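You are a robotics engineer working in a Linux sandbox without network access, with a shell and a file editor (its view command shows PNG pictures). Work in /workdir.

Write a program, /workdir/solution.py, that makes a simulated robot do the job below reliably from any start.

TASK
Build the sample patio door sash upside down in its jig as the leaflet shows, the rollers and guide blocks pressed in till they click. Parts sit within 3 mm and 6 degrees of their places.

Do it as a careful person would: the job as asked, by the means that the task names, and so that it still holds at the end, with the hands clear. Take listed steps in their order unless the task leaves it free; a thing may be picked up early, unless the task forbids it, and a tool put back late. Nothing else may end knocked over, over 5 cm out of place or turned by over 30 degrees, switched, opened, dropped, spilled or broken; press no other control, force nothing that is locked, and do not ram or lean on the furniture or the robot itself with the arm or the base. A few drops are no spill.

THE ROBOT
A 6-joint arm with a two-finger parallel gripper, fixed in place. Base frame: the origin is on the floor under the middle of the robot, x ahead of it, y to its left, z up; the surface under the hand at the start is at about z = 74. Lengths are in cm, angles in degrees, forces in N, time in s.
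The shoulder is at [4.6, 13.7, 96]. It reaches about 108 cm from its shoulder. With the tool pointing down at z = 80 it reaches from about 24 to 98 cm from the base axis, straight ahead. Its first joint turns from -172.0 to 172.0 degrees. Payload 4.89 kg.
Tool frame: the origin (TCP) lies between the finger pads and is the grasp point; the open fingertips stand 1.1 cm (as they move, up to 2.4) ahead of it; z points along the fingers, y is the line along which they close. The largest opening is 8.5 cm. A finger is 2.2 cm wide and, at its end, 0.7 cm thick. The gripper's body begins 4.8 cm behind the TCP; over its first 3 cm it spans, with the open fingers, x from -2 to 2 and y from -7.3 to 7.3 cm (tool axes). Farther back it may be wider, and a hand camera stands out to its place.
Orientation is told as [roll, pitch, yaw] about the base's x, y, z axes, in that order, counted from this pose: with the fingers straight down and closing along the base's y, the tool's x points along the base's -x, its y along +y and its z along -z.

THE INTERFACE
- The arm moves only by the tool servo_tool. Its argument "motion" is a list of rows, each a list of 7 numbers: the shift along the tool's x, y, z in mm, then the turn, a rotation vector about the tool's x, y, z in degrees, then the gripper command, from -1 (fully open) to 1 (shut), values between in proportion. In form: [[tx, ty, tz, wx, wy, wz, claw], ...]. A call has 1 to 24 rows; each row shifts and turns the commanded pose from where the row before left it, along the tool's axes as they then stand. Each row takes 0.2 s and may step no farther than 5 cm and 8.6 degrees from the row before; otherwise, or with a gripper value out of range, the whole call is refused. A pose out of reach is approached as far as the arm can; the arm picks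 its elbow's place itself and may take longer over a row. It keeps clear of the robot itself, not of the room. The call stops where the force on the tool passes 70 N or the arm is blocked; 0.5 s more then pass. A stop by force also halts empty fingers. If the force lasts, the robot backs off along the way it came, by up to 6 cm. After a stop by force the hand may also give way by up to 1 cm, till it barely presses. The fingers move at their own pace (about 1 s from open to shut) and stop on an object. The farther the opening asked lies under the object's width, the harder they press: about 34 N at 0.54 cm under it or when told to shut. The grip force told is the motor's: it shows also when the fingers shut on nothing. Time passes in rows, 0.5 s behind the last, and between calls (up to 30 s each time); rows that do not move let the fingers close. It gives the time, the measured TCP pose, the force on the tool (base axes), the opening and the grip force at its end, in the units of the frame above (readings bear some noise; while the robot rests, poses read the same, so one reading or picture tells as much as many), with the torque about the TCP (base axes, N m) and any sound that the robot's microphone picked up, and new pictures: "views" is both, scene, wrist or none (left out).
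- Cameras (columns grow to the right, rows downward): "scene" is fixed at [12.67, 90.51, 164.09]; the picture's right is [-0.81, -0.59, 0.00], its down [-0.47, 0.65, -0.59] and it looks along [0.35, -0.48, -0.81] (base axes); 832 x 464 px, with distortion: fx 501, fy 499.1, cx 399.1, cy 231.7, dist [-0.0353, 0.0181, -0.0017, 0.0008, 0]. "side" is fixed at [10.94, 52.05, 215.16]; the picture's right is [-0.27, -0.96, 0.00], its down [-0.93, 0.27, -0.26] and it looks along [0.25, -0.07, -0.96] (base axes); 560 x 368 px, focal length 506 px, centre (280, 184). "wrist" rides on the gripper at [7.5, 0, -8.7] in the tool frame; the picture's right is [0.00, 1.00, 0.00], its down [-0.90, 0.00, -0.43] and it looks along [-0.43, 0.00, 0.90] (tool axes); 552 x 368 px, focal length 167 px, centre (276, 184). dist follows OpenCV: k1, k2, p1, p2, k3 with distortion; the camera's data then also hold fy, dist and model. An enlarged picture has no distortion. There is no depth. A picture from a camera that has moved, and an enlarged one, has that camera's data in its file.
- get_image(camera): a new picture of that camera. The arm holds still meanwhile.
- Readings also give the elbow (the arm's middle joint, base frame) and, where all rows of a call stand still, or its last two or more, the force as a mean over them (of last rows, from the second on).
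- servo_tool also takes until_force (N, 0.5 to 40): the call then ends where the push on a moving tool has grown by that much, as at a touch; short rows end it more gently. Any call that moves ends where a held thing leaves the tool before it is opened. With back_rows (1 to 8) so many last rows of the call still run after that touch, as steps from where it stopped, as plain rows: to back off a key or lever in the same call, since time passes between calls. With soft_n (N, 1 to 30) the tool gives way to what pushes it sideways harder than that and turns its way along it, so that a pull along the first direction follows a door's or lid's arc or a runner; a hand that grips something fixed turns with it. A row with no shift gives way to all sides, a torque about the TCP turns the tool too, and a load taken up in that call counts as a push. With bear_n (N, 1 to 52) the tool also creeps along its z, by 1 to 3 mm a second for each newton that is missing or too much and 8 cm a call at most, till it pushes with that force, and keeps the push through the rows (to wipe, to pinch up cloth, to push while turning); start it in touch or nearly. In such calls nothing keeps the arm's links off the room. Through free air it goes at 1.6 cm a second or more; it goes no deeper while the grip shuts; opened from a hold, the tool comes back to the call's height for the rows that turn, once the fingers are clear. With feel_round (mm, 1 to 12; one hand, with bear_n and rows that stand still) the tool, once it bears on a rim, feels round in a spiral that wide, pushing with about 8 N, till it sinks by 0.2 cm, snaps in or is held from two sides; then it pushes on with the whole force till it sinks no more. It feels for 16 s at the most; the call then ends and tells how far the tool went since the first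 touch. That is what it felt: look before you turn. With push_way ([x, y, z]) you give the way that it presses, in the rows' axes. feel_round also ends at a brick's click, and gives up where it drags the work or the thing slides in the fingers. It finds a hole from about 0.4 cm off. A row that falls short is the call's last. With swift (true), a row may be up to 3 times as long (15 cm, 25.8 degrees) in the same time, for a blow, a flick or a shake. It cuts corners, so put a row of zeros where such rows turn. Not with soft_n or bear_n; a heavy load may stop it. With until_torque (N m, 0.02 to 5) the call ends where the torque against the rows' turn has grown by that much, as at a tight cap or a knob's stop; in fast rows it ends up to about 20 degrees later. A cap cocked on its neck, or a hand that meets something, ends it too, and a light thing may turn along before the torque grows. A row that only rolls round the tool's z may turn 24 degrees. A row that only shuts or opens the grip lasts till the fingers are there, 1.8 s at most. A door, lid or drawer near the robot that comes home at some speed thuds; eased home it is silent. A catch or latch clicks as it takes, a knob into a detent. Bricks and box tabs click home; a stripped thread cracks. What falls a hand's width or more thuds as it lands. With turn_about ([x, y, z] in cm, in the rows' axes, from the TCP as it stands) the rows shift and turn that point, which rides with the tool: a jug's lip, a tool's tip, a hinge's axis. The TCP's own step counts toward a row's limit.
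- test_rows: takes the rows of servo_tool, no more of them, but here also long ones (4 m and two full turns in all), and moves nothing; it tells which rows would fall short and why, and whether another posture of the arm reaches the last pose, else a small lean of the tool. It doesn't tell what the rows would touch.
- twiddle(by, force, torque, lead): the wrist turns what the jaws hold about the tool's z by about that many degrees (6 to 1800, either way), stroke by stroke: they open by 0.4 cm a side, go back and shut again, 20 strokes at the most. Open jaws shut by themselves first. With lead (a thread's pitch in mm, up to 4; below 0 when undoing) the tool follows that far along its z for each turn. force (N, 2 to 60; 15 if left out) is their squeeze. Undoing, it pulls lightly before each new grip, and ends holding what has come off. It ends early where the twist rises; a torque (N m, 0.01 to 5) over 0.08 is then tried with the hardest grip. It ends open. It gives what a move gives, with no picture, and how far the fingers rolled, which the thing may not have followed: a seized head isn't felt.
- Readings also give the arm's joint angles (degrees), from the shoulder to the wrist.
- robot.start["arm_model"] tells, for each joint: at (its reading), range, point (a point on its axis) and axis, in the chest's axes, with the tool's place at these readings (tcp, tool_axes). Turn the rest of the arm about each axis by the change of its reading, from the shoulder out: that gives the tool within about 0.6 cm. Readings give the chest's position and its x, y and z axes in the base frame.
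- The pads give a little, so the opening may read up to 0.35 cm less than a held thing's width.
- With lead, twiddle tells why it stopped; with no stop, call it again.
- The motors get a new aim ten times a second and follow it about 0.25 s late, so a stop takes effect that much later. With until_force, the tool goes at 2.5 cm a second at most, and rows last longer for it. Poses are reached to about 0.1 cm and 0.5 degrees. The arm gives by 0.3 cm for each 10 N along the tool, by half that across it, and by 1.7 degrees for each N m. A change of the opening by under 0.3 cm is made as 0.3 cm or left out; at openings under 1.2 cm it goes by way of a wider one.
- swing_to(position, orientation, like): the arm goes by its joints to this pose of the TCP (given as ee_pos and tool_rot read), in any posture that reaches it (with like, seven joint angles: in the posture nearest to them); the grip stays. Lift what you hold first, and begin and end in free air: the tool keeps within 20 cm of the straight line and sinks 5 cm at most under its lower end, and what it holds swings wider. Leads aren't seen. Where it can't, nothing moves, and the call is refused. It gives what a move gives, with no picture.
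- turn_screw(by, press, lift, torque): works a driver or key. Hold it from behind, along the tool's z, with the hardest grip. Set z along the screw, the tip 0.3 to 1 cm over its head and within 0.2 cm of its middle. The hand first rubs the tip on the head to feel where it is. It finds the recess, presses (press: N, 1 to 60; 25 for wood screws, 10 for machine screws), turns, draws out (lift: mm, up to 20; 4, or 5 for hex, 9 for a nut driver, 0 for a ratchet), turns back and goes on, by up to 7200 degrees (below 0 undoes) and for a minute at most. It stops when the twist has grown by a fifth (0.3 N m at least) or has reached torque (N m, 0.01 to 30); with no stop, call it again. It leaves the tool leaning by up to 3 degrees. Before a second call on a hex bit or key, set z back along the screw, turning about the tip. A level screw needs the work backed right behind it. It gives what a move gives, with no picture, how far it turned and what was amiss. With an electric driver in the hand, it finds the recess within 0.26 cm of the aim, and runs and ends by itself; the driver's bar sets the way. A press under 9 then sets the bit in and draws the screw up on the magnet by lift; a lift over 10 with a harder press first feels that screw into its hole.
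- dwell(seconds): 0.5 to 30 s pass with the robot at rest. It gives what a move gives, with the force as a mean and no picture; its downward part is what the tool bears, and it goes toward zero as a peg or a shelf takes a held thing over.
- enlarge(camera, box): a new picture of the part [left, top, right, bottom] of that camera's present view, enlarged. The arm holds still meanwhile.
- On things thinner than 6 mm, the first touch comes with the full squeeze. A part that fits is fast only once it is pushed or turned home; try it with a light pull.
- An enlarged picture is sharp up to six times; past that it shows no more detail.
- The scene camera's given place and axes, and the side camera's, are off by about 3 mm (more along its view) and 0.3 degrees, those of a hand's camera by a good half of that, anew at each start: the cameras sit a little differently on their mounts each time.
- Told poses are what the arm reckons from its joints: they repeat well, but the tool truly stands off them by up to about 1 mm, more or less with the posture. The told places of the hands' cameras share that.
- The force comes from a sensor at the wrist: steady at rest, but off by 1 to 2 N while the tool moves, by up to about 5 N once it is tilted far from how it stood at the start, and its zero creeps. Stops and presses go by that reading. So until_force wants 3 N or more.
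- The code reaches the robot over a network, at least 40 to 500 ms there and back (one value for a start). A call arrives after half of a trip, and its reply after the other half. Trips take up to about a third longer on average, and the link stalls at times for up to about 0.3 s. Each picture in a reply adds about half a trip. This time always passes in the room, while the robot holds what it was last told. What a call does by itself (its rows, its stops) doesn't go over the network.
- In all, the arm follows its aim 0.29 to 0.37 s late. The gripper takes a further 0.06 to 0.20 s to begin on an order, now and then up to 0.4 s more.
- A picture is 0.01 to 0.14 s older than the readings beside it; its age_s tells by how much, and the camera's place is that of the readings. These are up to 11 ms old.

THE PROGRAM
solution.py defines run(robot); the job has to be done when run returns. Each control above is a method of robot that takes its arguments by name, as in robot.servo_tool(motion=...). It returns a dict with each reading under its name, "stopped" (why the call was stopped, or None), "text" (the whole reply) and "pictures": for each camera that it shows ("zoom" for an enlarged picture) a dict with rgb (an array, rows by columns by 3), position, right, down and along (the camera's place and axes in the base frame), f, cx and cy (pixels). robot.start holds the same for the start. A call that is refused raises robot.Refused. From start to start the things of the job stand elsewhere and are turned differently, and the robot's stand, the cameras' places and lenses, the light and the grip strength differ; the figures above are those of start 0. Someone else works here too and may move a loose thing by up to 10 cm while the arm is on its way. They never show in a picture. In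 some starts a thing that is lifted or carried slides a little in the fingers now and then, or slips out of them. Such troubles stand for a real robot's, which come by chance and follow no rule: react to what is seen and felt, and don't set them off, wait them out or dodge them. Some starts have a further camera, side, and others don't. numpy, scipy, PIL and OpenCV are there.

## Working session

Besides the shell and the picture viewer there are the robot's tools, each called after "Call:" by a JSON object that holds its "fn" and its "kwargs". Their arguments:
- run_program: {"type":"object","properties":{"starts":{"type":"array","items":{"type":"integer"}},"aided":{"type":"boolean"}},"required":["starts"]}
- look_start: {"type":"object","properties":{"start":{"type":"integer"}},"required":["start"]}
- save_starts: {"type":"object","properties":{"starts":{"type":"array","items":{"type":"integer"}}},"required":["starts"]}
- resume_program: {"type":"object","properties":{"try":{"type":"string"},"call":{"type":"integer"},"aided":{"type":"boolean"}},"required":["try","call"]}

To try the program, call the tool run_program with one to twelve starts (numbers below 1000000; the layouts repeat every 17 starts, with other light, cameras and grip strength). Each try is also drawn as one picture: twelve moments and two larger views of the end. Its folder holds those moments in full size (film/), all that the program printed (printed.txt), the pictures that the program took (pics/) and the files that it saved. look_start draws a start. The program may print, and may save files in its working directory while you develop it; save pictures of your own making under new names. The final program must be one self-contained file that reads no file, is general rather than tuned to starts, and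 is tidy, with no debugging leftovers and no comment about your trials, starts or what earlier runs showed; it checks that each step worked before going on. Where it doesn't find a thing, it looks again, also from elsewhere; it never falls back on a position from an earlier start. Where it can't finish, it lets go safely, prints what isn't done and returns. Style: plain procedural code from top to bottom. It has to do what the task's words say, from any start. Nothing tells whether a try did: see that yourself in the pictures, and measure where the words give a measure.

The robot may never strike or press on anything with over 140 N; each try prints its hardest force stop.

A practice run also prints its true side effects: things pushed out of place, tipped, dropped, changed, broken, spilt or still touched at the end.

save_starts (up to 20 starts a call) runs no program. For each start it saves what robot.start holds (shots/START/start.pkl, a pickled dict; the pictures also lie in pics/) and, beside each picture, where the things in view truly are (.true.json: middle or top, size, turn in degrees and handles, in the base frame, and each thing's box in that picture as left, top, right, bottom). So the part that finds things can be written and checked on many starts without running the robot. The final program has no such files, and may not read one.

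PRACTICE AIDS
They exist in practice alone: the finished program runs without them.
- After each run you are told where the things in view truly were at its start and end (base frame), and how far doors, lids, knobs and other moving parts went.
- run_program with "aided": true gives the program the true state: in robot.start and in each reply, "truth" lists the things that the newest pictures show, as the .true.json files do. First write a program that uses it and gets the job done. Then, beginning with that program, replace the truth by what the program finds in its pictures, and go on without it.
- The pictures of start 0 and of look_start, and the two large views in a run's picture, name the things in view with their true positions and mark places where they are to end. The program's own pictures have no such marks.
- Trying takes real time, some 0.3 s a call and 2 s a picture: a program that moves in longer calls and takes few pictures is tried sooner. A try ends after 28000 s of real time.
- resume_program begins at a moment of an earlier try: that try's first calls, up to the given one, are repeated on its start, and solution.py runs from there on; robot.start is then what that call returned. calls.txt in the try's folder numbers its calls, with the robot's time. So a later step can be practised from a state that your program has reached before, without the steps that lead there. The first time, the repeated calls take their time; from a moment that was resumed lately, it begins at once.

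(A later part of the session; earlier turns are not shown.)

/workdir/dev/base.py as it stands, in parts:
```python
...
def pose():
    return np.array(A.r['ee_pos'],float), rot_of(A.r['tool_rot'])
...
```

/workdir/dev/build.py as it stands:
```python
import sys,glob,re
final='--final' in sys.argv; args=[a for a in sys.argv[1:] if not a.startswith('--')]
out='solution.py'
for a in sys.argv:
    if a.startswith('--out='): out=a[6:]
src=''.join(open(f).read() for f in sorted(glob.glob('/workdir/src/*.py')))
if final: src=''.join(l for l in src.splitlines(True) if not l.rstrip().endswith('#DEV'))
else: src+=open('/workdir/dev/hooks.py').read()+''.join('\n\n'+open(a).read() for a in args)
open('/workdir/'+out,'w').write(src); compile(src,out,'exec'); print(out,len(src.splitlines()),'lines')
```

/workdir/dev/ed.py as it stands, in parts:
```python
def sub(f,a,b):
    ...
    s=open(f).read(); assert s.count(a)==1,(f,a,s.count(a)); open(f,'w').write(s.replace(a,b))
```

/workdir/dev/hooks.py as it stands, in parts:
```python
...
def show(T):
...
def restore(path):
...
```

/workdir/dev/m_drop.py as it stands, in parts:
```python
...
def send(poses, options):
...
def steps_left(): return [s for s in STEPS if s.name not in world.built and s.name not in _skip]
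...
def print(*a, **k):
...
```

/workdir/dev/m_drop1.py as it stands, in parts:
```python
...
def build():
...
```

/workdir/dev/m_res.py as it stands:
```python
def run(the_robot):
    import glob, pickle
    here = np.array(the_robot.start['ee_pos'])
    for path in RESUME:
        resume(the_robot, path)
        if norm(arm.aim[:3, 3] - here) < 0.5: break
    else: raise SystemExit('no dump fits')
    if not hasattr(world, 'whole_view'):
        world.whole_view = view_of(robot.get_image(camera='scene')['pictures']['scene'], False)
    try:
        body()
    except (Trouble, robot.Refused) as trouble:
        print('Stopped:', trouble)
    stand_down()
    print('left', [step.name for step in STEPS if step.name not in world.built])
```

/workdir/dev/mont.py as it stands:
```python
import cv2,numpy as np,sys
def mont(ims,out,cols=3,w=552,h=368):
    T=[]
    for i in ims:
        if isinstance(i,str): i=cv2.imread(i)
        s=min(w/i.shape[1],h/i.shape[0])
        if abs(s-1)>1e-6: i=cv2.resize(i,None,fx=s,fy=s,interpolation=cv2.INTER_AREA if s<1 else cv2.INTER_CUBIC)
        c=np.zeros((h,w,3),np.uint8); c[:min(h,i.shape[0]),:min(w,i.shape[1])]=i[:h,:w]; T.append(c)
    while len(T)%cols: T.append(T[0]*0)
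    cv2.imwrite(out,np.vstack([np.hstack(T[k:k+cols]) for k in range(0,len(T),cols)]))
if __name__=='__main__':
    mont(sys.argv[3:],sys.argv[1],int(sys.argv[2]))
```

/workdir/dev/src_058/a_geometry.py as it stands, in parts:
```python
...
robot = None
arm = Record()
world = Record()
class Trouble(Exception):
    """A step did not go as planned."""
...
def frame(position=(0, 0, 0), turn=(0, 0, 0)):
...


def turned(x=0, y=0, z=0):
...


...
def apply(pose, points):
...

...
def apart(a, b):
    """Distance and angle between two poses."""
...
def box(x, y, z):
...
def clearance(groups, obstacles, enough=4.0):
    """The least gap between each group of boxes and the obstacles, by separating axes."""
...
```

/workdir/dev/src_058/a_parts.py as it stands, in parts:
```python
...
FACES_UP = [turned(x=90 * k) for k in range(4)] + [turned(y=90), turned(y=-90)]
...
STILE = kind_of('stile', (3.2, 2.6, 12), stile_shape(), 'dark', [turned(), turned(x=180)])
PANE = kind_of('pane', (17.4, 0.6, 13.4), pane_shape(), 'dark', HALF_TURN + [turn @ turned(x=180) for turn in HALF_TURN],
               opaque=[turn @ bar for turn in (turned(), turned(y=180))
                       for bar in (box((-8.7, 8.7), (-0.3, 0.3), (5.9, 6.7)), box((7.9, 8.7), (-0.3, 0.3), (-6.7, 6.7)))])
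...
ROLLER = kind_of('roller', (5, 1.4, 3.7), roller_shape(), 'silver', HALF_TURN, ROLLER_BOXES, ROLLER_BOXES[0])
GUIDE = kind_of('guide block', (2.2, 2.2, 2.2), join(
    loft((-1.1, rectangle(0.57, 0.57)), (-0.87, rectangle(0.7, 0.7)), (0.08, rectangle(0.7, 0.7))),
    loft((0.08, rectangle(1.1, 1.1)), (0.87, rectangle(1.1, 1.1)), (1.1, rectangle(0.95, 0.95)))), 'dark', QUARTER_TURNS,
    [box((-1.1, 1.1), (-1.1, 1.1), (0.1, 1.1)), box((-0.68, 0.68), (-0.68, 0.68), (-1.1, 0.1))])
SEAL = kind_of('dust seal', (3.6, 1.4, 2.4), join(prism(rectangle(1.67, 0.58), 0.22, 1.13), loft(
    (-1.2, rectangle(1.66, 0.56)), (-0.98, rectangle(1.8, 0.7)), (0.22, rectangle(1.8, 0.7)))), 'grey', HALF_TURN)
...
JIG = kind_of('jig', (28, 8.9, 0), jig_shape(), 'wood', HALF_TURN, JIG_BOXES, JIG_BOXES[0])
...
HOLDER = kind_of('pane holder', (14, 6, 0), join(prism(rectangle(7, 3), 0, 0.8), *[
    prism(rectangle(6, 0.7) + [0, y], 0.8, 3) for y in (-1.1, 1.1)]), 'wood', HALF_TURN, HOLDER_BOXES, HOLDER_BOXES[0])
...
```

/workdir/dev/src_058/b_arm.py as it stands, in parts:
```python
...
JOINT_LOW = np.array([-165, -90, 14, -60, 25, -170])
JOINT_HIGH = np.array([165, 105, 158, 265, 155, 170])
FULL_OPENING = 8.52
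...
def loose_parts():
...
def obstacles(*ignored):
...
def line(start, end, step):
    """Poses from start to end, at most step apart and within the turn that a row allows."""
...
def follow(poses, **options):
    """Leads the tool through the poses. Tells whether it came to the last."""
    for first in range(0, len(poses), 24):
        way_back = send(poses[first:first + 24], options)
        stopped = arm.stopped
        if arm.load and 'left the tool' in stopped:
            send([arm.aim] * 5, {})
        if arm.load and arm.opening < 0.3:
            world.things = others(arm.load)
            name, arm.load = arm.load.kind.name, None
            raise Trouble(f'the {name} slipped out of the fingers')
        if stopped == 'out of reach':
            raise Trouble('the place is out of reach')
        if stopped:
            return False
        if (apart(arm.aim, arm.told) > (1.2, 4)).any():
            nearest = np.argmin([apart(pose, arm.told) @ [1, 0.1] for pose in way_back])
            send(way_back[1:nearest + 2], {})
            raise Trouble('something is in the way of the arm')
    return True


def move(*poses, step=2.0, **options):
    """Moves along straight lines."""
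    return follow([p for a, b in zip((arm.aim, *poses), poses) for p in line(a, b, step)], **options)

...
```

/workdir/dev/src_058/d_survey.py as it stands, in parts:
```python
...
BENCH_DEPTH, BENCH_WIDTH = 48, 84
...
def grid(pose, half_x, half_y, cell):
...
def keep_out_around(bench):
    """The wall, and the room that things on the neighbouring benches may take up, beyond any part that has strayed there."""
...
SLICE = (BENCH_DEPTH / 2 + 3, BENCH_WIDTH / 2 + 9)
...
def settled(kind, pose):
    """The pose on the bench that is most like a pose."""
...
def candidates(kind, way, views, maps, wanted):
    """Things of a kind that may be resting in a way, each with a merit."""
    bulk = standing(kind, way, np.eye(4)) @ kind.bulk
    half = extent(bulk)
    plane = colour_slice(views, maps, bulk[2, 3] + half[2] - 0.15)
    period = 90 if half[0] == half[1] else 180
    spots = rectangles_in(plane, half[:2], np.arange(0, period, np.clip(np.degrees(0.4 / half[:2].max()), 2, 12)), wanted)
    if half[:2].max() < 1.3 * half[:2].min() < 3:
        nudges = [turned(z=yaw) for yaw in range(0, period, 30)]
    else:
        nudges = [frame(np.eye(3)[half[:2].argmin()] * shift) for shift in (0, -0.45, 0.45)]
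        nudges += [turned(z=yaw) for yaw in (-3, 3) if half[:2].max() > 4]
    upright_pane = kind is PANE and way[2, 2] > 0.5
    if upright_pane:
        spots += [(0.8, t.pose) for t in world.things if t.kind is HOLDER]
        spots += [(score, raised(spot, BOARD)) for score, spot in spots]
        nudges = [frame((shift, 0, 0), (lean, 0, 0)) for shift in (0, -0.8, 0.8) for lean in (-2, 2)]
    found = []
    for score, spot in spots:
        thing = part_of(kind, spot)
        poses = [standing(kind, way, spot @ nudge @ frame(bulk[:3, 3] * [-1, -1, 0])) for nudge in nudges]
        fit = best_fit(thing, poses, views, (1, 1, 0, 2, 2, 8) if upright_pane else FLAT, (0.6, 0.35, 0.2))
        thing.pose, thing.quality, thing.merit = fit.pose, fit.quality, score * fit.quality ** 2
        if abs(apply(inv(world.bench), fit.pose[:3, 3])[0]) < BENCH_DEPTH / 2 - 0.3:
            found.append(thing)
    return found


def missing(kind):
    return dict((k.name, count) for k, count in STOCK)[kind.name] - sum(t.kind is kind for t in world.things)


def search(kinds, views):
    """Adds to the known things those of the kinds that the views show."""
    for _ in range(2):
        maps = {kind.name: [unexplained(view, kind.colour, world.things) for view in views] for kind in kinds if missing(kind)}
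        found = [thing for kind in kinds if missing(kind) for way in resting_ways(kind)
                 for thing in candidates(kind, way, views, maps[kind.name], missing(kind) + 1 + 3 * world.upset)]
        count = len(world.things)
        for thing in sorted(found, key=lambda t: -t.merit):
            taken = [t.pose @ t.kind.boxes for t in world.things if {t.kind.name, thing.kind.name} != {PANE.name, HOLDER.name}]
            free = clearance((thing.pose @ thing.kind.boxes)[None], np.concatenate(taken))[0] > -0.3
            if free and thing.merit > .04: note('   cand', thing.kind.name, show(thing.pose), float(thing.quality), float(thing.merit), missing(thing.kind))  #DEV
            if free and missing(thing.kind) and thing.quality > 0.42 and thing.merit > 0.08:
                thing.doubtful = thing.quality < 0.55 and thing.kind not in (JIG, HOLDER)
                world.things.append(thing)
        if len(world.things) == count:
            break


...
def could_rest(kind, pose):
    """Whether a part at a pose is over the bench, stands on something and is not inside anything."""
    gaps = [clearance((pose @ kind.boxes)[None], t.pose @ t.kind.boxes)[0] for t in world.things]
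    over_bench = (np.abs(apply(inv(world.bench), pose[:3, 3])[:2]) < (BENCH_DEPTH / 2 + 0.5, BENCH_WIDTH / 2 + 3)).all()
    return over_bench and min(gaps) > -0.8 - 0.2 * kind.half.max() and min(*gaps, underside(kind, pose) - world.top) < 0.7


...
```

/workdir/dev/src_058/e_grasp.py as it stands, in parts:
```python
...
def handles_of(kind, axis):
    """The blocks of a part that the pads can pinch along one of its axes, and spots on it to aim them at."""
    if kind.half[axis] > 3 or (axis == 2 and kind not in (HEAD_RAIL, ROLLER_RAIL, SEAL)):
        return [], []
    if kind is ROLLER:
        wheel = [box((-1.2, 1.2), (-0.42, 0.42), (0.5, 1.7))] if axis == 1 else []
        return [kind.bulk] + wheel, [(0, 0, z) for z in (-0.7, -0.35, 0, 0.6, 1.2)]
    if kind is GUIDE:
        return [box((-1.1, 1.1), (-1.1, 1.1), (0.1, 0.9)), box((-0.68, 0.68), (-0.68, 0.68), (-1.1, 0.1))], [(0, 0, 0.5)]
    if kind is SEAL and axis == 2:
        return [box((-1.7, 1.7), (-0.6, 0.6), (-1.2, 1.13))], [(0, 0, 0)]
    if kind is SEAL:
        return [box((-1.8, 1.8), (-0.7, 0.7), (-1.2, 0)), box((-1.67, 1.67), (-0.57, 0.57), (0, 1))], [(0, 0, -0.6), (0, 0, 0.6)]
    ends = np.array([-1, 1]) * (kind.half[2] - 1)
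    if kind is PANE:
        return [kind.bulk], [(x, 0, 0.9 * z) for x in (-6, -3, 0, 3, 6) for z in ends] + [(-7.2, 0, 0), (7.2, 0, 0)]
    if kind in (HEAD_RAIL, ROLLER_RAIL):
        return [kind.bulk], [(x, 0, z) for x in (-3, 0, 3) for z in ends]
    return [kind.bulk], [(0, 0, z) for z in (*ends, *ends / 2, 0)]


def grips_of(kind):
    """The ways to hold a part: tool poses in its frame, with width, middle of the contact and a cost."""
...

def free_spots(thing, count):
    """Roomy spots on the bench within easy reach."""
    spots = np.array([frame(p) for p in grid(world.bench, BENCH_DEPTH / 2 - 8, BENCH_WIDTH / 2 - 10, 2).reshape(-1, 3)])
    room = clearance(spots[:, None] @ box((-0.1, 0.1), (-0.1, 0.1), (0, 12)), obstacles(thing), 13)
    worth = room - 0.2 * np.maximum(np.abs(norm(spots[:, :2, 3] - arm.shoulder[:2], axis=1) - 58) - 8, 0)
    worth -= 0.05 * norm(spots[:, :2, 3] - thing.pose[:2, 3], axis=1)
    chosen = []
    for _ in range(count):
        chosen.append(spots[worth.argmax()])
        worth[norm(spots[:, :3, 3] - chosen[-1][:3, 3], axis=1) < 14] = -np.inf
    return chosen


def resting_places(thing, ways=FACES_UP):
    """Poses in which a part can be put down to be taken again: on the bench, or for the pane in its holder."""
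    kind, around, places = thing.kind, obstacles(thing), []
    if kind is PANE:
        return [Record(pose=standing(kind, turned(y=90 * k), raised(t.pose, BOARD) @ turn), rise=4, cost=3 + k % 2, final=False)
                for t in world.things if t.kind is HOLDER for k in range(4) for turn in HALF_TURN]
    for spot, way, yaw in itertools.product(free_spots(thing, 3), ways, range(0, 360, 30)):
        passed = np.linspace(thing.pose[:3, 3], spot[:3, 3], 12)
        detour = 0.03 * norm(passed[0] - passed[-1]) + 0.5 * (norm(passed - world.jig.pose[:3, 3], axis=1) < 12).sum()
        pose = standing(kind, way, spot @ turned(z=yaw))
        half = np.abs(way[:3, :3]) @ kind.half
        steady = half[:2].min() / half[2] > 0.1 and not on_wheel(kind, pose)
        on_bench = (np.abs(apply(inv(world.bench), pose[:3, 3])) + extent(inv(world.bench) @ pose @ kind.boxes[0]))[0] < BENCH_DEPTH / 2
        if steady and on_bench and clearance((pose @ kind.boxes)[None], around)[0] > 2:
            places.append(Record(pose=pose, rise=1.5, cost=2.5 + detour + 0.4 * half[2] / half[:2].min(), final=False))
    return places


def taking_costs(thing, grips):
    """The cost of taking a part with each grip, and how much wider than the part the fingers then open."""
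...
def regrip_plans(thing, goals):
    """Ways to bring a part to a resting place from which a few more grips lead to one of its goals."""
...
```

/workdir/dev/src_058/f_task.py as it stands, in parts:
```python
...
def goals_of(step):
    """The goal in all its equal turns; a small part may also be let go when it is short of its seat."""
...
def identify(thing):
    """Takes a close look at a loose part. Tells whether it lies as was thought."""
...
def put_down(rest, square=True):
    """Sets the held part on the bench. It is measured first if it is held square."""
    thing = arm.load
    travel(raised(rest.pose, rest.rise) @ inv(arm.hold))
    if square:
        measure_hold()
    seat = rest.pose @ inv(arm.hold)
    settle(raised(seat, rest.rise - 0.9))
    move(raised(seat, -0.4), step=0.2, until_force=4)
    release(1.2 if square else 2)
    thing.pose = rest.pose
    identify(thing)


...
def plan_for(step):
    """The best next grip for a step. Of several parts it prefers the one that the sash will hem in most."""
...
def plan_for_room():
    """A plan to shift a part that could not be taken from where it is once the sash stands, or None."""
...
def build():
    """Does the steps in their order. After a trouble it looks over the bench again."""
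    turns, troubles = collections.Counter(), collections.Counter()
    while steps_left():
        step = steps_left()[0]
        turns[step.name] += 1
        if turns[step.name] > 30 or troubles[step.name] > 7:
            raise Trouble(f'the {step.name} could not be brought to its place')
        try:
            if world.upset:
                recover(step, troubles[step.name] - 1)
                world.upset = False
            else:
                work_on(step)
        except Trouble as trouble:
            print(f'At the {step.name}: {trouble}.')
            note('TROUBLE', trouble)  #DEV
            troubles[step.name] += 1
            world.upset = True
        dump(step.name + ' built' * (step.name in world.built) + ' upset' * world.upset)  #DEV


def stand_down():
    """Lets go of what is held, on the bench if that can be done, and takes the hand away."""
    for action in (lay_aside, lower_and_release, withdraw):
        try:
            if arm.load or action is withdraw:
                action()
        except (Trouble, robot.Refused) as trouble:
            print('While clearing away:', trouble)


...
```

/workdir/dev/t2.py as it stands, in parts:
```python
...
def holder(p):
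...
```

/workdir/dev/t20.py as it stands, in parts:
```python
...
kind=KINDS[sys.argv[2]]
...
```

```bash
cd /workdir; cat dev/ed.py; python3 - <<'E'
exec(open('/workdir/dev/ed.py').read())
# elbow limit and backing off
sub('P','JOINT_HIGH = np.array([165, 105, 158, 265, 155, 170])','JOINT_HIGH = np.array([165, 105, 148, 265, 155, 170])')
sub('A',"""        if stopped == 'out of reach':
            raise Trouble('the place is out of reach')
        if stopped:
            return False
        if (apart(arm.aim, arm.told) > (1.2, 4)).any():
            nearest = np.argmin([apart(pose, arm.told) @ [1, 0.1] for pose in way_back])
            send(way_back[1:nearest + 2], {})
""","""        nearest = np.argmin([apart(pose, arm.told) @ [1, 0.1] for pose in way_back])
        if stopped == 'out of reach':
            send([*line(arm.aim, way_back[nearest], 2), *way_back[nearest + 1:]][:24], {})
            raise Trouble('the place is out of reach')
        if stopped:
            return False
        if (apart(arm.aim, arm.told) > (1.2, 4)).any():
            send(way_back[1:nearest + 2], {})
""")
sub('T',"""        except Trouble as trouble:
            print(f'At the""","""        except (Trouble, robot.Refused) as trouble:
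            print(f'At the""")
E
cat > dev/t22.py <<'E'
from lib import *
restore('/workdir/runs/059_start2/s_594.pkl')
step=steps_left()[0]
thing=[t for t in loose_parts() if t.kind is GUIDE][0]
_h=handles_of
for spots in ([(0,0,-0.5)],[(0,0,-0.7)],[(x,y,-0.5) for x,y in ((0,0),(.5,.5),(-.5,-.5))],[(x,y,-0.5) for x,y in ((0,0),(.8,.8),(-.8,-.8))]):
    def handles_of(kind,axis):
        b,s=_h(kind,axis)
        return b,(s+spots if b else s)
    GUIDE.grips=grips=grips_of(GUIDE); kind=GUIDE
    taking,plays=taking_costs(thing,grips)
    print(spots,len(taking),'taking',np.isfinite(taking).sum(), sorted(set((round(np.degrees(np.arccos(np.clip(-(thing.pose@grips.tools[k])[2,2],-1,1)))),float(grips.widths[k])) for k in np.nonzero(np.isfinite(taking))[0])))
    plans=sorted(regrip_plans(thing,goals_of(step)),key=lambda p:p.cost)
    for plan in plans[:2]: print('   ',plan.cost.round(2),'pick', show(plan.thing.pose @ plan.tool), 'place', show(plan.goal.pose @ plan.tool), 'part',show(plan.goal.pose), plan.width,plan.contact)
E
cd dev; python3 t22.py
```

```text
def sub(f,a,b):
    f='/workdir/src/'+{'T':'f_task','G':'e_grasp','S':'d_survey','A':'b_arm','V':'c_vision','P':'a_parts','M':'a_geometry'}.get(f,f)+'.py'
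    s=open(f).read(); assert s.count(a)==1,(f,a,s.count(a)); open(f,'w').write(s.replace(a,b))
[(0, 0, -0.5)] 484 taking 20 [(0, 1.36), (0, 2.2), (15, 2.2)]
[(0, 0, -0.7)] 484 taking 20 [(0, 1.36), (0, 2.2), (15, 2.2)]
[(0, 0, -0.5), (0.5, 0.5, -0.5), (-0.5, -0.5, -0.5)] 484 taking 20 [(0, 1.36), (0, 2.2), (15, 2.2)]
[(0, 0, -0.5), (0.8, 0.8, -0.5), (-0.8, -0.8, -0.5)] 484 taking 20 [(0, 1.36), (0, 2.2), (15, 2.2)]Traceback (most recent call last):
  File "<stdin>", line 3, in <module>
  File "<string>", line 3, in sub
AssertionError: ('/workdir/src/a_parts.py', 'JOINT_HIGH = np.array([165, 105, 158, 265, 155, 170])', 0)
```

```bash
cd /workdir; python3 - <<'E'
exec(open('/workdir/dev/ed.py').read())
sub('A','JOINT_HIGH = np.array([165, 105, 158, 265, 155, 170])','JOINT_HIGH = np.array([165, 105, 148, 265, 155, 170])')
sub('A',"""        if stopped == 'out of reach':
            raise Trouble('the place is out of reach')
        if stopped:
            return False
        if (apart(arm.aim, arm.told) > (1.2, 4)).any():
            nearest = np.argmin([apart(pose, arm.told) @ [1, 0.1] for pose in way_back])
            send(way_back[1:nearest + 2], {})
""","""        nearest = np.argmin([apart(pose, arm.told) @ [1, 0.1] for pose in way_back])
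        if stopped == 'out of reach':
            send([*line(arm.aim, way_back[nearest], 2), *way_back[nearest + 1:]][:24], {})
            raise Trouble('the place is out of reach')
        if stopped:
            return False
        if (apart(arm.aim, arm.told) > (1.2, 4)).any():
            send(way_back[1:nearest + 2], {})
""")
sub('T',"""        except Trouble as trouble:
            print(f'At the""","""        except (Trouble, robot.Refused) as trouble:
            print(f'At the""")
E
cd dev; sed -i 's/^    GUIDE.grips=grips=/    import lib; lib.handles_of=handles_of; GUIDE.grips=grips=/' t22.py; python3 t22.py
```

```text
[(0, 0, -0.5)] 868 taking 67 [(0, 1.36), (0, 2.2), (15, 1.36), (15, 2.2), (30, 1.36)]
[(0, 0, -0.7)] 784 taking 74 [(0, 1.36), (0, 2.2), (15, 1.36), (15, 2.2), (30, 1.36), (30, 2.2)]
[(0, 0, -0.5), (0.5, 0.5, -0.5), (-0.5, -0.5, -0.5)] 1600 taking 164 [(0, 1.36), (0, 2.2), (15, 1.36), (15, 2.2), (30, 1.36), (45, 1.36)]
[(0, 0, -0.5), (0.8, 0.8, -0.5), (-0.8, -0.8, -0.5)] 1488 taking 159 [(0, 1.36), (0, 2.2), (15, 1.36), (15, 2.2), (30, 1.36), (45, 1.36)]
```

```bash
cd /workdir/dev; cat > t22.py <<'E'
from lib import *
import lib
restore('/workdir/runs/059_start2/s_594.pkl')
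step=steps_left()[0]
thing=[t for t in loose_parts() if t.kind is GUIDE][0]
_h=handles_of; _r=resting_places
for spots in ([],[(0,0,-0.5)],[(0,0,-0.7)],[(x,y,-0.5) for x,y in ((0,0),(.5,.5),(-.5,-.5))]):
  for tilt in (90,105,120):
    def handles_of(kind,axis):
        b,s=_h(kind,axis)
        return b,(s+spots if b else s)
    lib.handles_of=handles_of; GUIDE.grips=grips=grips_of(GUIDE); kind=GUIDE
    lib.resting_places=lambda thing: _r(thing, FACES_UP+[turned(x=tilt)])
    plans=sorted(regrip_plans(thing,goals_of(step)),key=lambda p:p.cost)
    print(spots,tilt,len(plans))
    for plan in plans[:1]: print('   ',plan.cost.round(2),'pick', show(plan.thing.pose @ plan.tool), 'place', show(plan.goal.pose @ plan.tool), 'part',show(plan.goal.pose), plan.width,plan.contact)
E
python3 t22.py
```

```text
[] 90 0
[] 105 0
[] 120 153
    26.94 pick [55.34  3.64 76.87] [-180.    15.  -155.5] place [58.92  8.1  76.9 ] [-180.  -45.  -60.] part [59.56  6.99 75.44] [120.   0.  30.] 2.2 [-0.    0.28  0.33]
[(0, 0, -0.5)] 90 0
[(0, 0, -0.5)] 105 115
    27.24 pick [54.8   3.39 77.65] [-180.    30.  -155.5] place [58.45  8.91 77.14] [180. -45. -60.] part [59.56  6.99 75.29] [105.   0.  30.] 1.36 [-0.    0.13 -0.75]
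[(0, 0, -0.5)] 120 210
    25.78 pick [55.4   3.67 77.61] [-180.    15.  -155.5] place [58.58  8.68 77.21] [-180.  -45.  -60.] part [59.56  6.99 75.44] [120.   0.  30.] 1.36 [-0.    0.01 -0.65]
[(0, 0, -0.7)] 90 0
[(0, 0, -0.7)] 105 115
    26.58 pick [54.93  3.45 77.59] [-180.    30.  -155.5] place [58.46  8.89 76.98] [180. -45. -60.] part [59.56  6.99 75.29] [105.   0.  30.] 1.36 [-0.    0.11 -0.7 ]
[(0, 0, -0.7)] 120 233
    25.53 pick [55.47  3.7  77.52] [-180.    15.  -155.5] place [58.6   8.65 77.09] [-180.  -45.  -60.] part [59.56  6.99 75.44] [120.   0.  30.] 1.36 [-0.    0.04 -0.59]
[(0, 0, -0.5), (0.5, 0.5, -0.5), (-0.5, -0.5, -0.5)] 90 0
[(0, 0, -0.5), (0.5, 0.5, -0.5), (-0.5, -0.5, -0.5)] 105 167
    26.81 pick [55.25  3.6  77.65] [-180.    30.  -155.5] place [58.39  9.02 76.66] [180. -45. -60.] part [59.56  6.99 75.29] [105.   0.  30.] 1.36 [-0.    0.09 -0.65]
[(0, 0, -0.5), (0.5, 0.5, -0.5), (-0.5, -0.5, -0.5)] 120 242
    25.78 pick [55.86  3.88 77.61] [-180.    15.  -155.5] place [58.46  8.9  76.77] [-180.  -45.  -60.] part [59.56  6.99 75.44] [120.   0.  30.] 1.36 [-0.    0.03 -0.61]
```

```bash
cd /workdir; python3 - <<'E'
exec(open('/workdir/dev/ed.py').read())
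sub('G',"box((-0.68, 0.68), (-0.68, 0.68), (-1.1, 0.1))], [(0, 0, 0.5)]","box((-0.68, 0.68), (-0.68, 0.68), (-1.1, 0.1))], [(0, 0, 0.5), (0, 0, -0.7)]")
sub('G',"""        return [box((-1.1, 1.1), (-1.1, 1.1), (0.1, 0.9)), box((-0.68, 0.68), (-0.68, 0.68), (-1.1, 0.1))], [(0, 0, 0.5), (0, 0, -0.7)]""",
"""        return [box((-1.1, 1.1), (-1.1, 1.1), (0.1, 0.9)), kind.boxes[1]], [(0, 0, 0.5), (0, 0, -0.7)]""")
sub('G','''def free_spots(thing, count):
    """Roomy spots on the bench within easy reach."""
    spots = np.array([frame(p) for p in grid(world.bench, BENCH_DEPTH / 2 - 8, BENCH_WIDTH / 2 - 10, 2).reshape(-1, 3)])
    room = clearance(spots[:, None] @ box((-0.1, 0.1), (-0.1, 0.1), (0, 12)), obstacles(thing), 13)
    worth = room - 0.2 * np.maximum(np.abs(norm(spots[:, :2, 3] - arm.shoulder[:2], axis=1) - 58) - 8, 0)
    worth -= 0.05 * norm(spots[:, :2, 3] - thing.pose[:2, 3], axis=1)
    chosen = []
    for _ in range(count):
''','''def free_spots(thing, way):
    """Three roomy spots on the bench within easy reach, for a part that rests in a way."""
    spots = np.array([frame(p) for p in grid(world.bench, BENCH_DEPTH / 2 - 8, BENCH_WIDTH / 2 - 10, 2).reshape(-1, 3)])
    length = (np.abs(way[:2, :3]) @ thing.kind.half).max()
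    probes = [turned(z=yaw) @ box((-length, length), (-0.1, 0.1), (0, 12)) for yaw in range(0, 180, 30)]
    probes = probes if length > 3 else [box((-0.1, 0.1), (-0.1, 0.1), (0, 12))]
    room = np.max([clearance(spots[:, None] @ probe, obstacles(thing), 13) for probe in probes], 0)
    worth = room - 0.2 * np.maximum(np.abs(norm(spots[:, :2, 3] - arm.shoulder[:2], axis=1) - 58) - 8, 0)
    worth -= 0.05 * norm(spots[:, :2, 3] - thing.pose[:2, 3], axis=1) + 10 * (room < 3.6)
    chosen = []
    for _ in range(3):
''')
sub('G','''def resting_places(thing, ways=FACES_UP):
    """Poses in which a part can be put down to be taken again: on the bench, or for the pane in its holder."""
''','''def resting_places(thing, ways=None):
    """Poses in which a part can be put down to be taken again: on the bench, or for the pane in its holder.

    A guide block cannot be brought from its head to its side in one grip, so it may be set on an edge from which it tips over.
    """
''')
sub('G','''    for spot, way, yaw in itertools.product(free_spots(thing, 3), ways, range(0, 360, 30)):
''','''    ways = ways or FACES_UP + [turned(x=105)] * (kind is GUIDE and thing.pose[2, 2] < -0.5)
    for spot, way, yaw in [(spot, way, yaw) for way in ways for spot in free_spots(thing, way) for yaw in range(0, 360, 30)]:
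''')
sub('T',"""    thing.pose = rest.pose
    identify(thing)""","""    thing.pose = rest.pose if thing.kind is PANE else settled(thing.kind, rest.pose)
    identify(thing)""")
# off-bench safeguards
sub('S',"""        if abs(apply(inv(world.bench), fit.pose[:3, 3])[0]) < BENCH_DEPTH / 2 - 0.3:
            found.append(thing)""","""        if abs(apply(inv(world.bench), fit.pose[:3, 3])[0]) < BENCH_DEPTH / 2 - 0.3:
            found.append(thing)""")
sub('S','''def missing(kind):''','''def strayed(pose):
    """Whether a pose is on a neighbouring bench, where other things may look like a part."""
    return abs(apply(inv(world.bench), pose[:3, 3])[1]) > BENCH_WIDTH / 2 + 1


def missing(kind):''')
sub('S',"sorted(found, key=lambda t: -t.merit):","sorted(found, key=lambda t: strayed(t.pose) - t.merit):")
sub('S',"thing.doubtful = thing.quality < 0.55 and thing.kind not in (JIG, HOLDER)","thing.doubtful = (thing.quality < 0.55 or strayed(thing.pose)) and thing.kind not in (JIG, HOLDER)")
sub('S',"(BENCH_DEPTH / 2 + 0.5, BENCH_WIDTH / 2 + 3)).all()","(BENCH_DEPTH / 2 + 0.5, SLICE[1])).all()")
E
cd dev; python3 t20.py 059_start2/s_594.pkl "guide block"; python3 t20.py 059_start5/s_074.pkl "head rail"; python3 t20.py 059_start5/s_056.pkl "head rail"; grep -n DUMP ../runs/059_start11/o.txt | head -12; grep -n DUMP ../runs/059_start7/o.txt | tail -12 | head -5;  grep -n DUMP ../runs/054_start128/o.txt | tail -12
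```

```text
second guide block jig [63.5  32.63 73.94] [ 0.  0. 90.]
[55.91  3.9  75.04] [180.   -0.  -65.5]
taking finite 74 of 784
   [55.91  3.9  77.28] [-180.     0.  -155.5] 1.36 2.04
   [55.91  3.9  77.28] [180.    0.   24.5] 1.36 2.04
   [55.91  3.9  77.28] [-180.     0.   114.5] 1.36 2.04
   [55.91  3.9  77.28] [-180.     0.   114.5] 1.36 2.04
taking finite 430 of 4704
   [55.91  3.9  77.28] [-180.     0.   114.5] 1.36 2.04
   [55.91  3.9  77.28] [-180.     0.  -155.5] 1.36 2.04
   [55.91  3.9  77.28] [180.    0.   24.5] 1.36 2.04
   [55.91  3.9  77.28] [180.    0.   24.5] 1.36 2.04
head rail jig [73.54 47.56 73.94] [ 0.  0. 90.]
[66.2  53.16 75.24] [-90.    0.   91.3]
taking finite 0 of 1600
taking finite 128 of 4800
   [66.05 59.66 77.29] [180.    0.  -88.7] 3.2 5.76
   [66.05 59.66 77.29] [180.    0.  -88.7] 3.2 5.76
   [66.05 59.66 77.29] [180.   -0.   91.3] 3.2 5.86
   [66.05 59.66 77.29] [180.   -0.   91.3] 3.2 5.86
rests 96 direct 0 regrip 0 shift 14
head rail 16.058059151807836 pick [66.05 59.66 77.29] [180.    0.  -88.7] place [58.33 70.36 77.29] [180.   0.  60.] part [61.58 75.99 75.24] [ -90.    0. -120.] 3.2 0.0 False
head rail jig [73.54 47.56 73.94] [ 0.  0. 90.]
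[66.2  53.16 75.24] [-90.    0.   91.3]
taking finite 0 of 1600
taking finite 112 of 4800
   [66.05 59.66 77.29] [180.    0.  -88.7] 3.2 5.45
   [66.05 59.66 77.29] [180.    0.  -88.7] 3.2 5.45
   [66.05 59.66 77.59] [180.    0.  -88.7] 3.2 5.69
   [66.05 59.66 77.59] [180.    0.  -88.7] 3.2 5.69
rests 96 direct 0 regrip 0 shift 16
head rail 15.74771806549323 pick [66.05 59.66 77.29] [180.    0.  -88.7] place [58.33 70.36 77.29] [180.   0.  60.] part [61.58 75.99 75.24] [ -90.    0. -120.] 3.2 0.0 False
53:[23] DUMP 38 head rail upset
65:[28] DUMP 55 head rail
93:[30] DUMP 77 head rail built
118:[31] DUMP 96 first lower peg built
145:[38] DUMP 117 second lower peg built
163:[42] DUMP 132 first stile upset
193:[53] DUMP 159 first stile
221:[59] DUMP 184 first stile built
240:[60] DUMP 203 second stile
246:[61] DUMP 208 second stile
263:[61] DUMP 222 second stile upset
284:[67] DUMP 239 second stile
708:[122] DUMP 601 first guide block built
743:[125] DUMP 628 second guide block built
761:[126] DUMP 642 dust seal upset
778:[129] DUMP 659 dust seal
802:[133] DUMP 680 dust seal
485:[54] DUMP 381 dust seal
487:[54] DUMP 381 dust seal upset
504:[55] DUMP 398 dust seal
506:[56] DUMP 398 dust seal upset
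518:[56] DUMP 415 dust seal
520:[57] DUMP 415 dust seal upset
532:[58] DUMP 432 dust seal
534:[58] DUMP 432 dust seal upset
546:[59] DUMP 449 dust seal
548:[59] DUMP 449 dust seal upset
560:[60] DUMP 466 dust seal
562:[60] DUMP 466 dust seal upsetTraceback (most recent call last):
  File "/workdir/dev/t20.py", line 11, in <module>
    print('rests',len(resting_places(thing)),'direct',len(direct_plans(thing,goals_of(step))),'regrip', len(regrip_plans(thing,goals_of(step))),'shift', len(shifting_plans(thing)))
                      ~~~~~~~~~~~~~~^^^^^^^
  File "/workdir/src/e_grasp.py", line 143, in resting_places
    ways = ways or FACES_UP + [turned(x=105)] * (kind is GUIDE and thing.pose[2, 2] < -0.5)
                              ~~~~~~~~~~~~~~~~^~~~~~~~~~~~~~~~~~~~~~~~~~~~~~~~~~~~~~~~~~~~~
TypeError: can't multiply sequence by non-int of type 'numpy.bool'
```

```bash
cd /workdir; python3 - <<'E'
exec(open('/workdir/dev/ed.py').read())
sub('G',"""    ways = ways or FACES_UP + [turned(x=105)] * (kind is GUIDE and thing.pose[2, 2] < -0.5)
""","""    if ways is None:
        ways = FACES_UP + [turned(x=105)] if kind is GUIDE and thing.pose[2, 2] < -0.5 else FACES_UP
""")
E
cd dev; python3 t20.py 059_start2/s_594.pkl "guide block" | tail -2
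cat > t23.py <<'E'
# plans on dumps: old source against new
import sys,glob,pickle,re,os
src=sys.argv[1]
for _f in sorted(glob.glob(src+'/*.py'))+['/workdir/dev/hooks.py']: exec(compile(open(_f).read(),_f,'exec'))
def note(*a): pass
import functools
_g=grips_of; _c={}
def grips_of(k):
    if k.name not in _c: _c[k.name]=_g(k)
    return _c[k.name]
for run in sys.argv[2:]:
    for n,tag in re.findall(r'DUMP (\d+) (.*)',open(f'/workdir/runs/{run}/o.txt').read()):
        if 'upset' in tag: continue
        restore(f'/workdir/runs/{run}/s_{int(n):03d}.pkl')
        if world.upset or not steps_left(): continue
        step=steps_left()[0]
        if step.kind not in (ROLLER,GUIDE,SEAL,STILE): continue
        try:
            plan=(step.name == 'first stile' and plan_for_room()) or plan_for(step); print(run,n,step.name,round(plan.cost,1),'pick', show(plan.thing.pose @ plan.tool), 'place', show(plan.goal.pose @ plan.tool),plan.width)
        except Trouble as t: print(run,n,t)
E
R="054_start117 054_start118 054_start119 054_start120 054_start121 054_start122"
(python3 t23.py /workdir/dev/src_058 $R > /tmp/old.txt &  python3 t23.py /workdir/src $R > /tmp/new.txt; wait); wc -l /tmp/old.txt; diff /tmp/old.txt /tmp/new.txt | cut -c1-190
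```

```text
rests 252 direct 0 regrip 115 shift 96
guide block 26.57612168072073 pick [54.93  3.45 77.59] [-180.    30.  -155.5] place [58.46  8.89 76.98] [180. -45. -60.] part [59.56  6.99 75.29] [105.   0.  30.] 1.36 0.0 False
47 /tmp/old.txt
```

```bash
cd /workdir; cat > dev/m_one.py <<'E'
RESUME=['/workdir/runs/%s/s_%03d.pkl'%a for a in (('059_start2',594),('059_start5',56),('059_start7',680),('059_start11',132),('054_start128',339))]
def body():
    world.bench[0,3]=world.jig.pose[0,3]+3.03; world.keep_out = keep_out_around(world.bench)
    n=len(world.built)
    global steps_left
    old=steps_left
    steps_left=lambda: old() if len(world.built)==n else []
    build()
E
python3 dev/build.py dev/m_res.py dev/m_one.py
```

```text
solution.py 2071 lines
```

Call:
{"fn": "resume_program", "kwargs": {"try": "059_start2", "call": 594, "aided": true}}

```text
start 2: the program ran to its end; ended at 1732 s after 328 calls; force stops 0; side effects: ss roller0 was dropped, not set down; ss roller1 was dropped, not set down; ss sill was dropped, not set down; picture: runs/060_start2/film.png
truly, at the start (base frame, cm): head rail middle [49.1, 61.5, 75.6], turned -95.0 degrees; corner peg middle [55.2, 72.3, 76.5], turned 9.0 degrees; corner peg middle [54.3, 58.7, 76.5], turned 31.0 degrees; corner peg middle [63.0, 56.3, 76.5], turned 113.0 degrees; corner peg middle [72.2, 71.6, 76.5], turned -40.0 degrees; sash stile middle [53.8, 13.1, 80.0], turned -12.0 degrees; sash stile middle [71.7, 31.4, 80.0], turned -172.0 degrees; acrylic pane middle [70.4, 60.0, 81.5], turned -80.0 degrees; roller rail middle [51.9, 32.7, 76.2], turned -81.0 degrees; dust seal middle [59.1, -5.5, 75.2], turned -7.0 degrees; sash roller middle [79.4, 5.3, 74.7], turned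 124.0 degrees; guide block middle [59.1, 3.0, 75.1], turned -162.0 degrees; sash roller middle [72.8, 25.7, 74.7], turned 7.0 degrees; guide block middle [74.1, 16.1, 75.1], turned -135.0 degrees
truly, at the end (base frame, cm): head rail middle [63.5, 32.5, 76.4], turned 90.0 degrees; corner peg middle [63.5, 22.6, 77.9], turned -90.0 degrees; corner peg middle [63.4, 42.4, 89.9], turned 0.0 degrees; corner peg middle [63.5, 42.4, 77.9], turned 90.0 degrees; corner peg middle [63.5, 22.6, 89.9], turned 0.0 degrees; sash stile middle [63.5, 42.4, 84.0], turned -90.0 degrees; sash stile middle [63.4, 22.6, 84.0], turned 90.0 degrees; acrylic pane middle [63.4, 32.6, 83.9], turned -90.0 degrees; roller rail middle [63.5, 32.5, 92.2], turned -90.0 degrees; dust seal middle [59.1, -5.5, 75.2], turned -7.0 degrees; sash roller middle [63.4, 38.0, 93.9], turned 90.0 degrees; guide block middle [62.9, 42.5, 95.5], turned 0.0 degrees; sash roller middle [63.5, 27.0, 93.9], turned 90.0 degrees; guide block middle [63.5, 22.6, 94.3], turned -90.0 degrees; leaflet middle [82.9, 52.5, 88.7], turned -90.0 degrees; pane holder middle [70.8, 60.0, 75.5], turned -80.0 degrees
At the second guide block: the second guide block is not at its seat.
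At the second guide block: no guide block was found.
At the second guide block: no guide block was found.
At the second guide block: no guide block was found.
At the second guide block: no guide block was found.
At the second guide block: no guide block was found.
At the second guide block: no guide block was found.
At the second guide block: no guide block was found.
Stopped: the second guide block could not be brought to its place
left ['second guide block', 'dust seal']
```

Call:
{"fn": "resume_program", "kwargs": {"try": "059_start5", "call": 56, "aided": true}}

```text
start 5: the program ran to its end; ended at 263 s after 69 calls; force stops 0; side effects: none; picture: runs/061_start5/film.png
truly, at the start (base frame, cm): head rail middle [61.8, 73.2, 75.6], turned -101.0 degrees; corner peg middle [55.6, 82.4, 76.5], turned 109.0 degrees; corner peg middle [81.6, 46.6, 76.5], turned -62.0 degrees; corner peg middle [65.9, 47.5, 76.5], turned 75.0 degrees; corner peg middle [69.6, 73.7, 76.5], turned 47.0 degrees; sash stile middle [89.2, 27.3, 80.0], turned 130.0 degrees; sash stile middle [77.2, 28.8, 80.0], turned 128.0 degrees; acrylic pane middle [78.9, 72.7, 81.5], turned -115.0 degrees; roller rail middle [60.5, 44.8, 76.2], turned -96.0 degrees; dust seal middle [81.9, 39.3, 75.2], turned -156.0 degrees; sash roller middle [68.0, 13.0, 74.7], turned 34.0 degrees; guide block middle [66.2, 21.8, 75.1], turned -43.0 degrees; sash roller middle [59.3, 26.2, 74.7], turned 113.0 degrees; guide block middle [73.8, 20.9, 75.1], turned 26.0 degrees
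truly, at the end (base frame, cm): head rail middle [73.5, 47.4, 76.4], turned 90.0 degrees; corner peg middle [55.6, 82.4, 76.5], turned 109.0 degrees; corner peg middle [81.6, 46.6, 76.5], turned -62.0 degrees; corner peg middle [63.5, 45.9, 76.5], turned 50.0 degrees; corner peg middle [69.6, 73.7, 76.5], turned 47.0 degrees; sash stile middle [89.2, 27.3, 80.0], turned 130.0 degrees; sash stile middle [77.2, 28.8, 80.0], turned 128.0 degrees; acrylic pane middle [78.9, 72.7, 81.5], turned -115.0 degrees; roller rail middle [60.5, 44.8, 76.2], turned -96.0 degrees; dust seal middle [81.9, 39.3, 75.2], turned -156.0 degrees; sash roller middle [68.0, 13.0, 74.7], turned 34.0 degrees; guide block middle [66.2, 21.8, 75.1], turned -43.0 degrees; sash roller middle [59.3, 26.2, 74.7], turned 113.0 degrees; guide block middle [73.8, 20.9, 75.1], turned 26.0 degrees; leaflet middle [93.2, 66.9, 88.7], turned -89.0 degrees; pane holder middle [79.1, 72.6, 75.5], turned -115.0 degrees
left ['first lower peg', 'second lower peg', 'first stile', 'second stile', 'pane', 'first upper peg', 'second upper peg', 'roller rail', 'first roller', 'second roller', 'first guide block', 'second guide block', 'dust seal']
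```

Call:
{"fn": "resume_program", "kwargs": {"try": "059_start7", "call": 680, "aided": true}}

```text
start 7: the program ran to its end; ended at 1447 s after 30 calls; force stops 0; side effects: none; picture: runs/062_start7/film.png
truly, at the start (base frame, cm): head rail middle [50.1, 59.4, 75.6], turned -87.0 degrees; corner peg middle [55.9, 55.6, 76.5], turned -33.0 degrees; corner peg middle [55.6, 64.6, 76.5], turned 164.0 degrees; corner peg middle [55.6, 38.6, 76.5], turned -144.0 degrees; corner peg middle [54.3, 43.8, 76.5], turned 27.0 degrees; sash stile middle [48.3, 21.2, 80.0], turned 82.0 degrees; sash stile middle [47.8, 4.9, 80.0], turned 86.0 degrees; acrylic pane middle [68.7, 60.0, 81.5], turned -90.0 degrees; roller rail middle [54.2, 21.8, 76.2], turned -86.0 degrees; dust seal middle [67.1, -4.7, 75.2], turned 165.0 degrees; sash roller middle [47.5, 14.9, 74.7], turned -167.0 degrees; guide block middle [76.5, 17.8, 75.1], turned 139.0 degrees; sash roller middle [70.0, 7.9, 74.7], turned 115.0 degrees; guide block middle [72.0, 15.9, 75.1], turned 159.0 degrees; oil bottle middle [72.0, -14.3, 78.9], turned -90.0 degrees; track brush middle [68.7, -20.3, 78.3], turned -90.0 degrees
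truly, at the end (base frame, cm): head rail middle [63.5, 32.5, 76.4], turned -90.0 degrees; corner peg middle [63.5, 42.5, 89.9], turned 0.0 degrees; corner peg middle [63.5, 42.5, 77.9], turned -180.0 degrees; corner peg middle [63.5, 22.6, 89.9], turned 90.0 degrees; corner peg middle [63.5, 22.7, 77.9], turned 0.0 degrees; sash stile middle [63.5, 42.4, 84.0], turned -90.0 degrees; sash stile middle [63.5, 22.7, 84.0], turned 90.0 degrees; acrylic pane middle [63.5, 32.5, 83.9], turned -90.0 degrees; roller rail middle [63.5, 32.5, 92.2], turned 90.0 degrees; dust seal middle [63.5, 32.5, 94.4], turned -90.0 degrees; sash roller middle [63.5, 27.0, 93.9], turned -89.0 degrees; guide block middle [63.5, 42.4, 94.3], turned 91.0 degrees; sash roller middle [63.5, 38.0, 93.9], turned 90.0 degrees; guide block middle [63.5, 22.6, 94.3], turned -179.0 degrees; leaflet middle [81.7, 53.0, 88.7], turned -94.0 degrees; pane holder middle [69.0, 60.0, 75.5], turned -90.0 degrees
left []
```

Call:
{"fn": "resume_program", "kwargs": {"try": "059_start11", "call": 132, "aided": true}}

```text
start 11: the program ran to its end; ended at 397 s after 64 calls; force stops 0; side effects: none; picture: runs/063_start11/film.png
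truly, at the start (base frame, cm): head rail middle [54.1, 70.6, 75.6], turned -91.0 degrees; corner peg middle [66.6, 79.9, 76.5], turned 123.0 degrees; corner peg middle [77.1, 55.7, 76.5], turned 80.0 degrees; corner peg middle [49.3, 59.4, 76.5], turned -90.0 degrees; corner peg middle [71.9, 81.1, 76.5], turned 69.0 degrees; sash stile middle [61.6, 7.3, 80.0], turned 117.0 degrees; sash stile middle [90.8, 34.1, 80.0], turned 66.0 degrees; acrylic pane middle [63.6, 68.2, 81.5], turned -122.0 degrees; roller rail middle [55.7, 44.8, 76.2], turned -106.0 degrees; dust seal middle [56.2, 11.2, 75.2], turned 8.0 degrees; sash roller middle [70.9, 21.5, 74.7], turned -61.0 degrees; guide block middle [62.1, 20.4, 75.1], turned -2.0 degrees; sash roller middle [81.0, 37.2, 74.7], turned 100.0 degrees; guide block middle [72.8, 15.5, 75.1], turned -70.0 degrees; oil bottle middle [77.0, -4.3, 78.9], turned -90.0 degrees; track brush middle [73.7, -10.3, 78.3], turned -90.0 degrees
truly, at the end (base frame, cm): head rail middle [68.5, 42.5, 76.4], turned -90.0 degrees; corner peg middle [66.6, 79.9, 76.5], turned 123.0 degrees; corner peg middle [68.4, 32.6, 77.9], turned 90.0 degrees; corner peg middle [68.5, 52.4, 77.9], turned -90.0 degrees; corner peg middle [71.9, 81.1, 76.5], turned 69.0 degrees; sash stile middle [68.5, 32.6, 84.0], turned 89.0 degrees; sash stile middle [90.8, 34.1, 80.0], turned 66.0 degrees; acrylic pane middle [63.6, 68.2, 81.5], turned -122.0 degrees; roller rail middle [55.7, 44.8, 76.2], turned -106.0 degrees; dust seal middle [56.2, 11.2, 75.2], turned 8.0 degrees; sash roller middle [70.9, 21.5, 74.7], turned -61.0 degrees; guide block middle [59.4, 21.4, 75.1], turned -18.0 degrees; sash roller middle [81.0, 37.2, 74.7], turned 100.0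 degrees; guide block middle [72.8, 15.5, 75.1], turned -70.0 degrees; pane holder middle [63.8, 68.0, 75.5], turned -122.0 degrees; leaflet middle [87.7, 63.5, 88.7], turned -90.0 degrees
left ['second stile', 'pane', 'first upper peg', 'second upper peg', 'roller rail', 'first roller', 'second roller', 'first guide block', 'second guide block', 'dust seal']
```

Call:
{"fn": "resume_program", "kwargs": {"try": "054_start128", "call": 339, "aided": true}}

```text
start 128: the program ran to its end; ended at 1075 s after 258 calls; force stops 0; side effects: none; picture: runs/064_start128/film.png
truly, at the start (base frame, cm): head rail middle [48.4, 43.7, 75.6], turned 90.0 degrees; corner peg middle [58.9, 60.5, 76.5], turned -52.0 degrees; corner peg middle [55.2, 70.6, 76.5], turned 152.0 degrees; corner peg middle [49.4, 74.1, 76.5], turned 155.0 degrees; corner peg middle [54.2, 63.8, 76.5], turned 54.0 degrees; sash stile middle [69.4, 22.1, 80.0], turned -55.0 degrees; sash stile middle [66.3, 10.9, 80.0], turned -177.0 degrees; acrylic pane middle [66.0, 64.1, 81.5], turned -97.0 degrees; roller rail middle [53.6, 40.1, 76.2], turned -88.0 degrees; dust seal middle [76.6, 8.0, 75.2], turned -166.0 degrees; sash roller middle [56.0, 18.3, 74.7], turned -135.0 degrees; guide block middle [74.1, 14.4, 75.1], turned 105.0 degrees; sash roller middle [78.1, 26.3, 74.7], turned -130.0 degrees; guide block middle [53.7, 11.2, 75.1], turned 37.0 degrees
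truly, at the end (base frame, cm): head rail middle [63.5, 37.6, 76.4], turned 90.0 degrees; sash stile middle [63.6, 47.4, 84.0], turned -90.0 degrees; sash stile middle [63.6, 27.6, 84.0], turned 91.0 degrees; acrylic pane middle [63.5, 37.6, 83.9], turned -90.0 degrees; roller rail middle [63.6, 37.6, 92.2], turned -90.0 degrees; dust seal middle [75.9, -7.0, 74.7], turned -79.0 degrees; sash roller middle [63.6, 32.1, 93.9], turned 89.0 degrees; guide block middle [63.6, 27.7, 94.3], turned 90.0 degrees; sash roller middle [63.6, 43.1, 93.9], turned 90.0 degrees; guide block middle [63.7, 47.5, 94.3], turned 90.0 degrees; leaflet middle [81.7, 55.8, 88.7], turned -92.0 degrees; pane holder middle [66.3, 64.1, 75.5], turned -97.0 degrees
At the dust seal: no dust seal was found.
At the dust seal: no dust seal was found.
At the dust seal: no dust seal was found.
At the dust seal: no dust seal was found.
At the dust seal: no dust seal was found.
At the dust seal: no dust seal was found.
At the dust seal: no dust seal was found.
At the dust seal: no dust seal was found.
Stopped: the dust seal could not be brought to its place
left ['dust seal']
```

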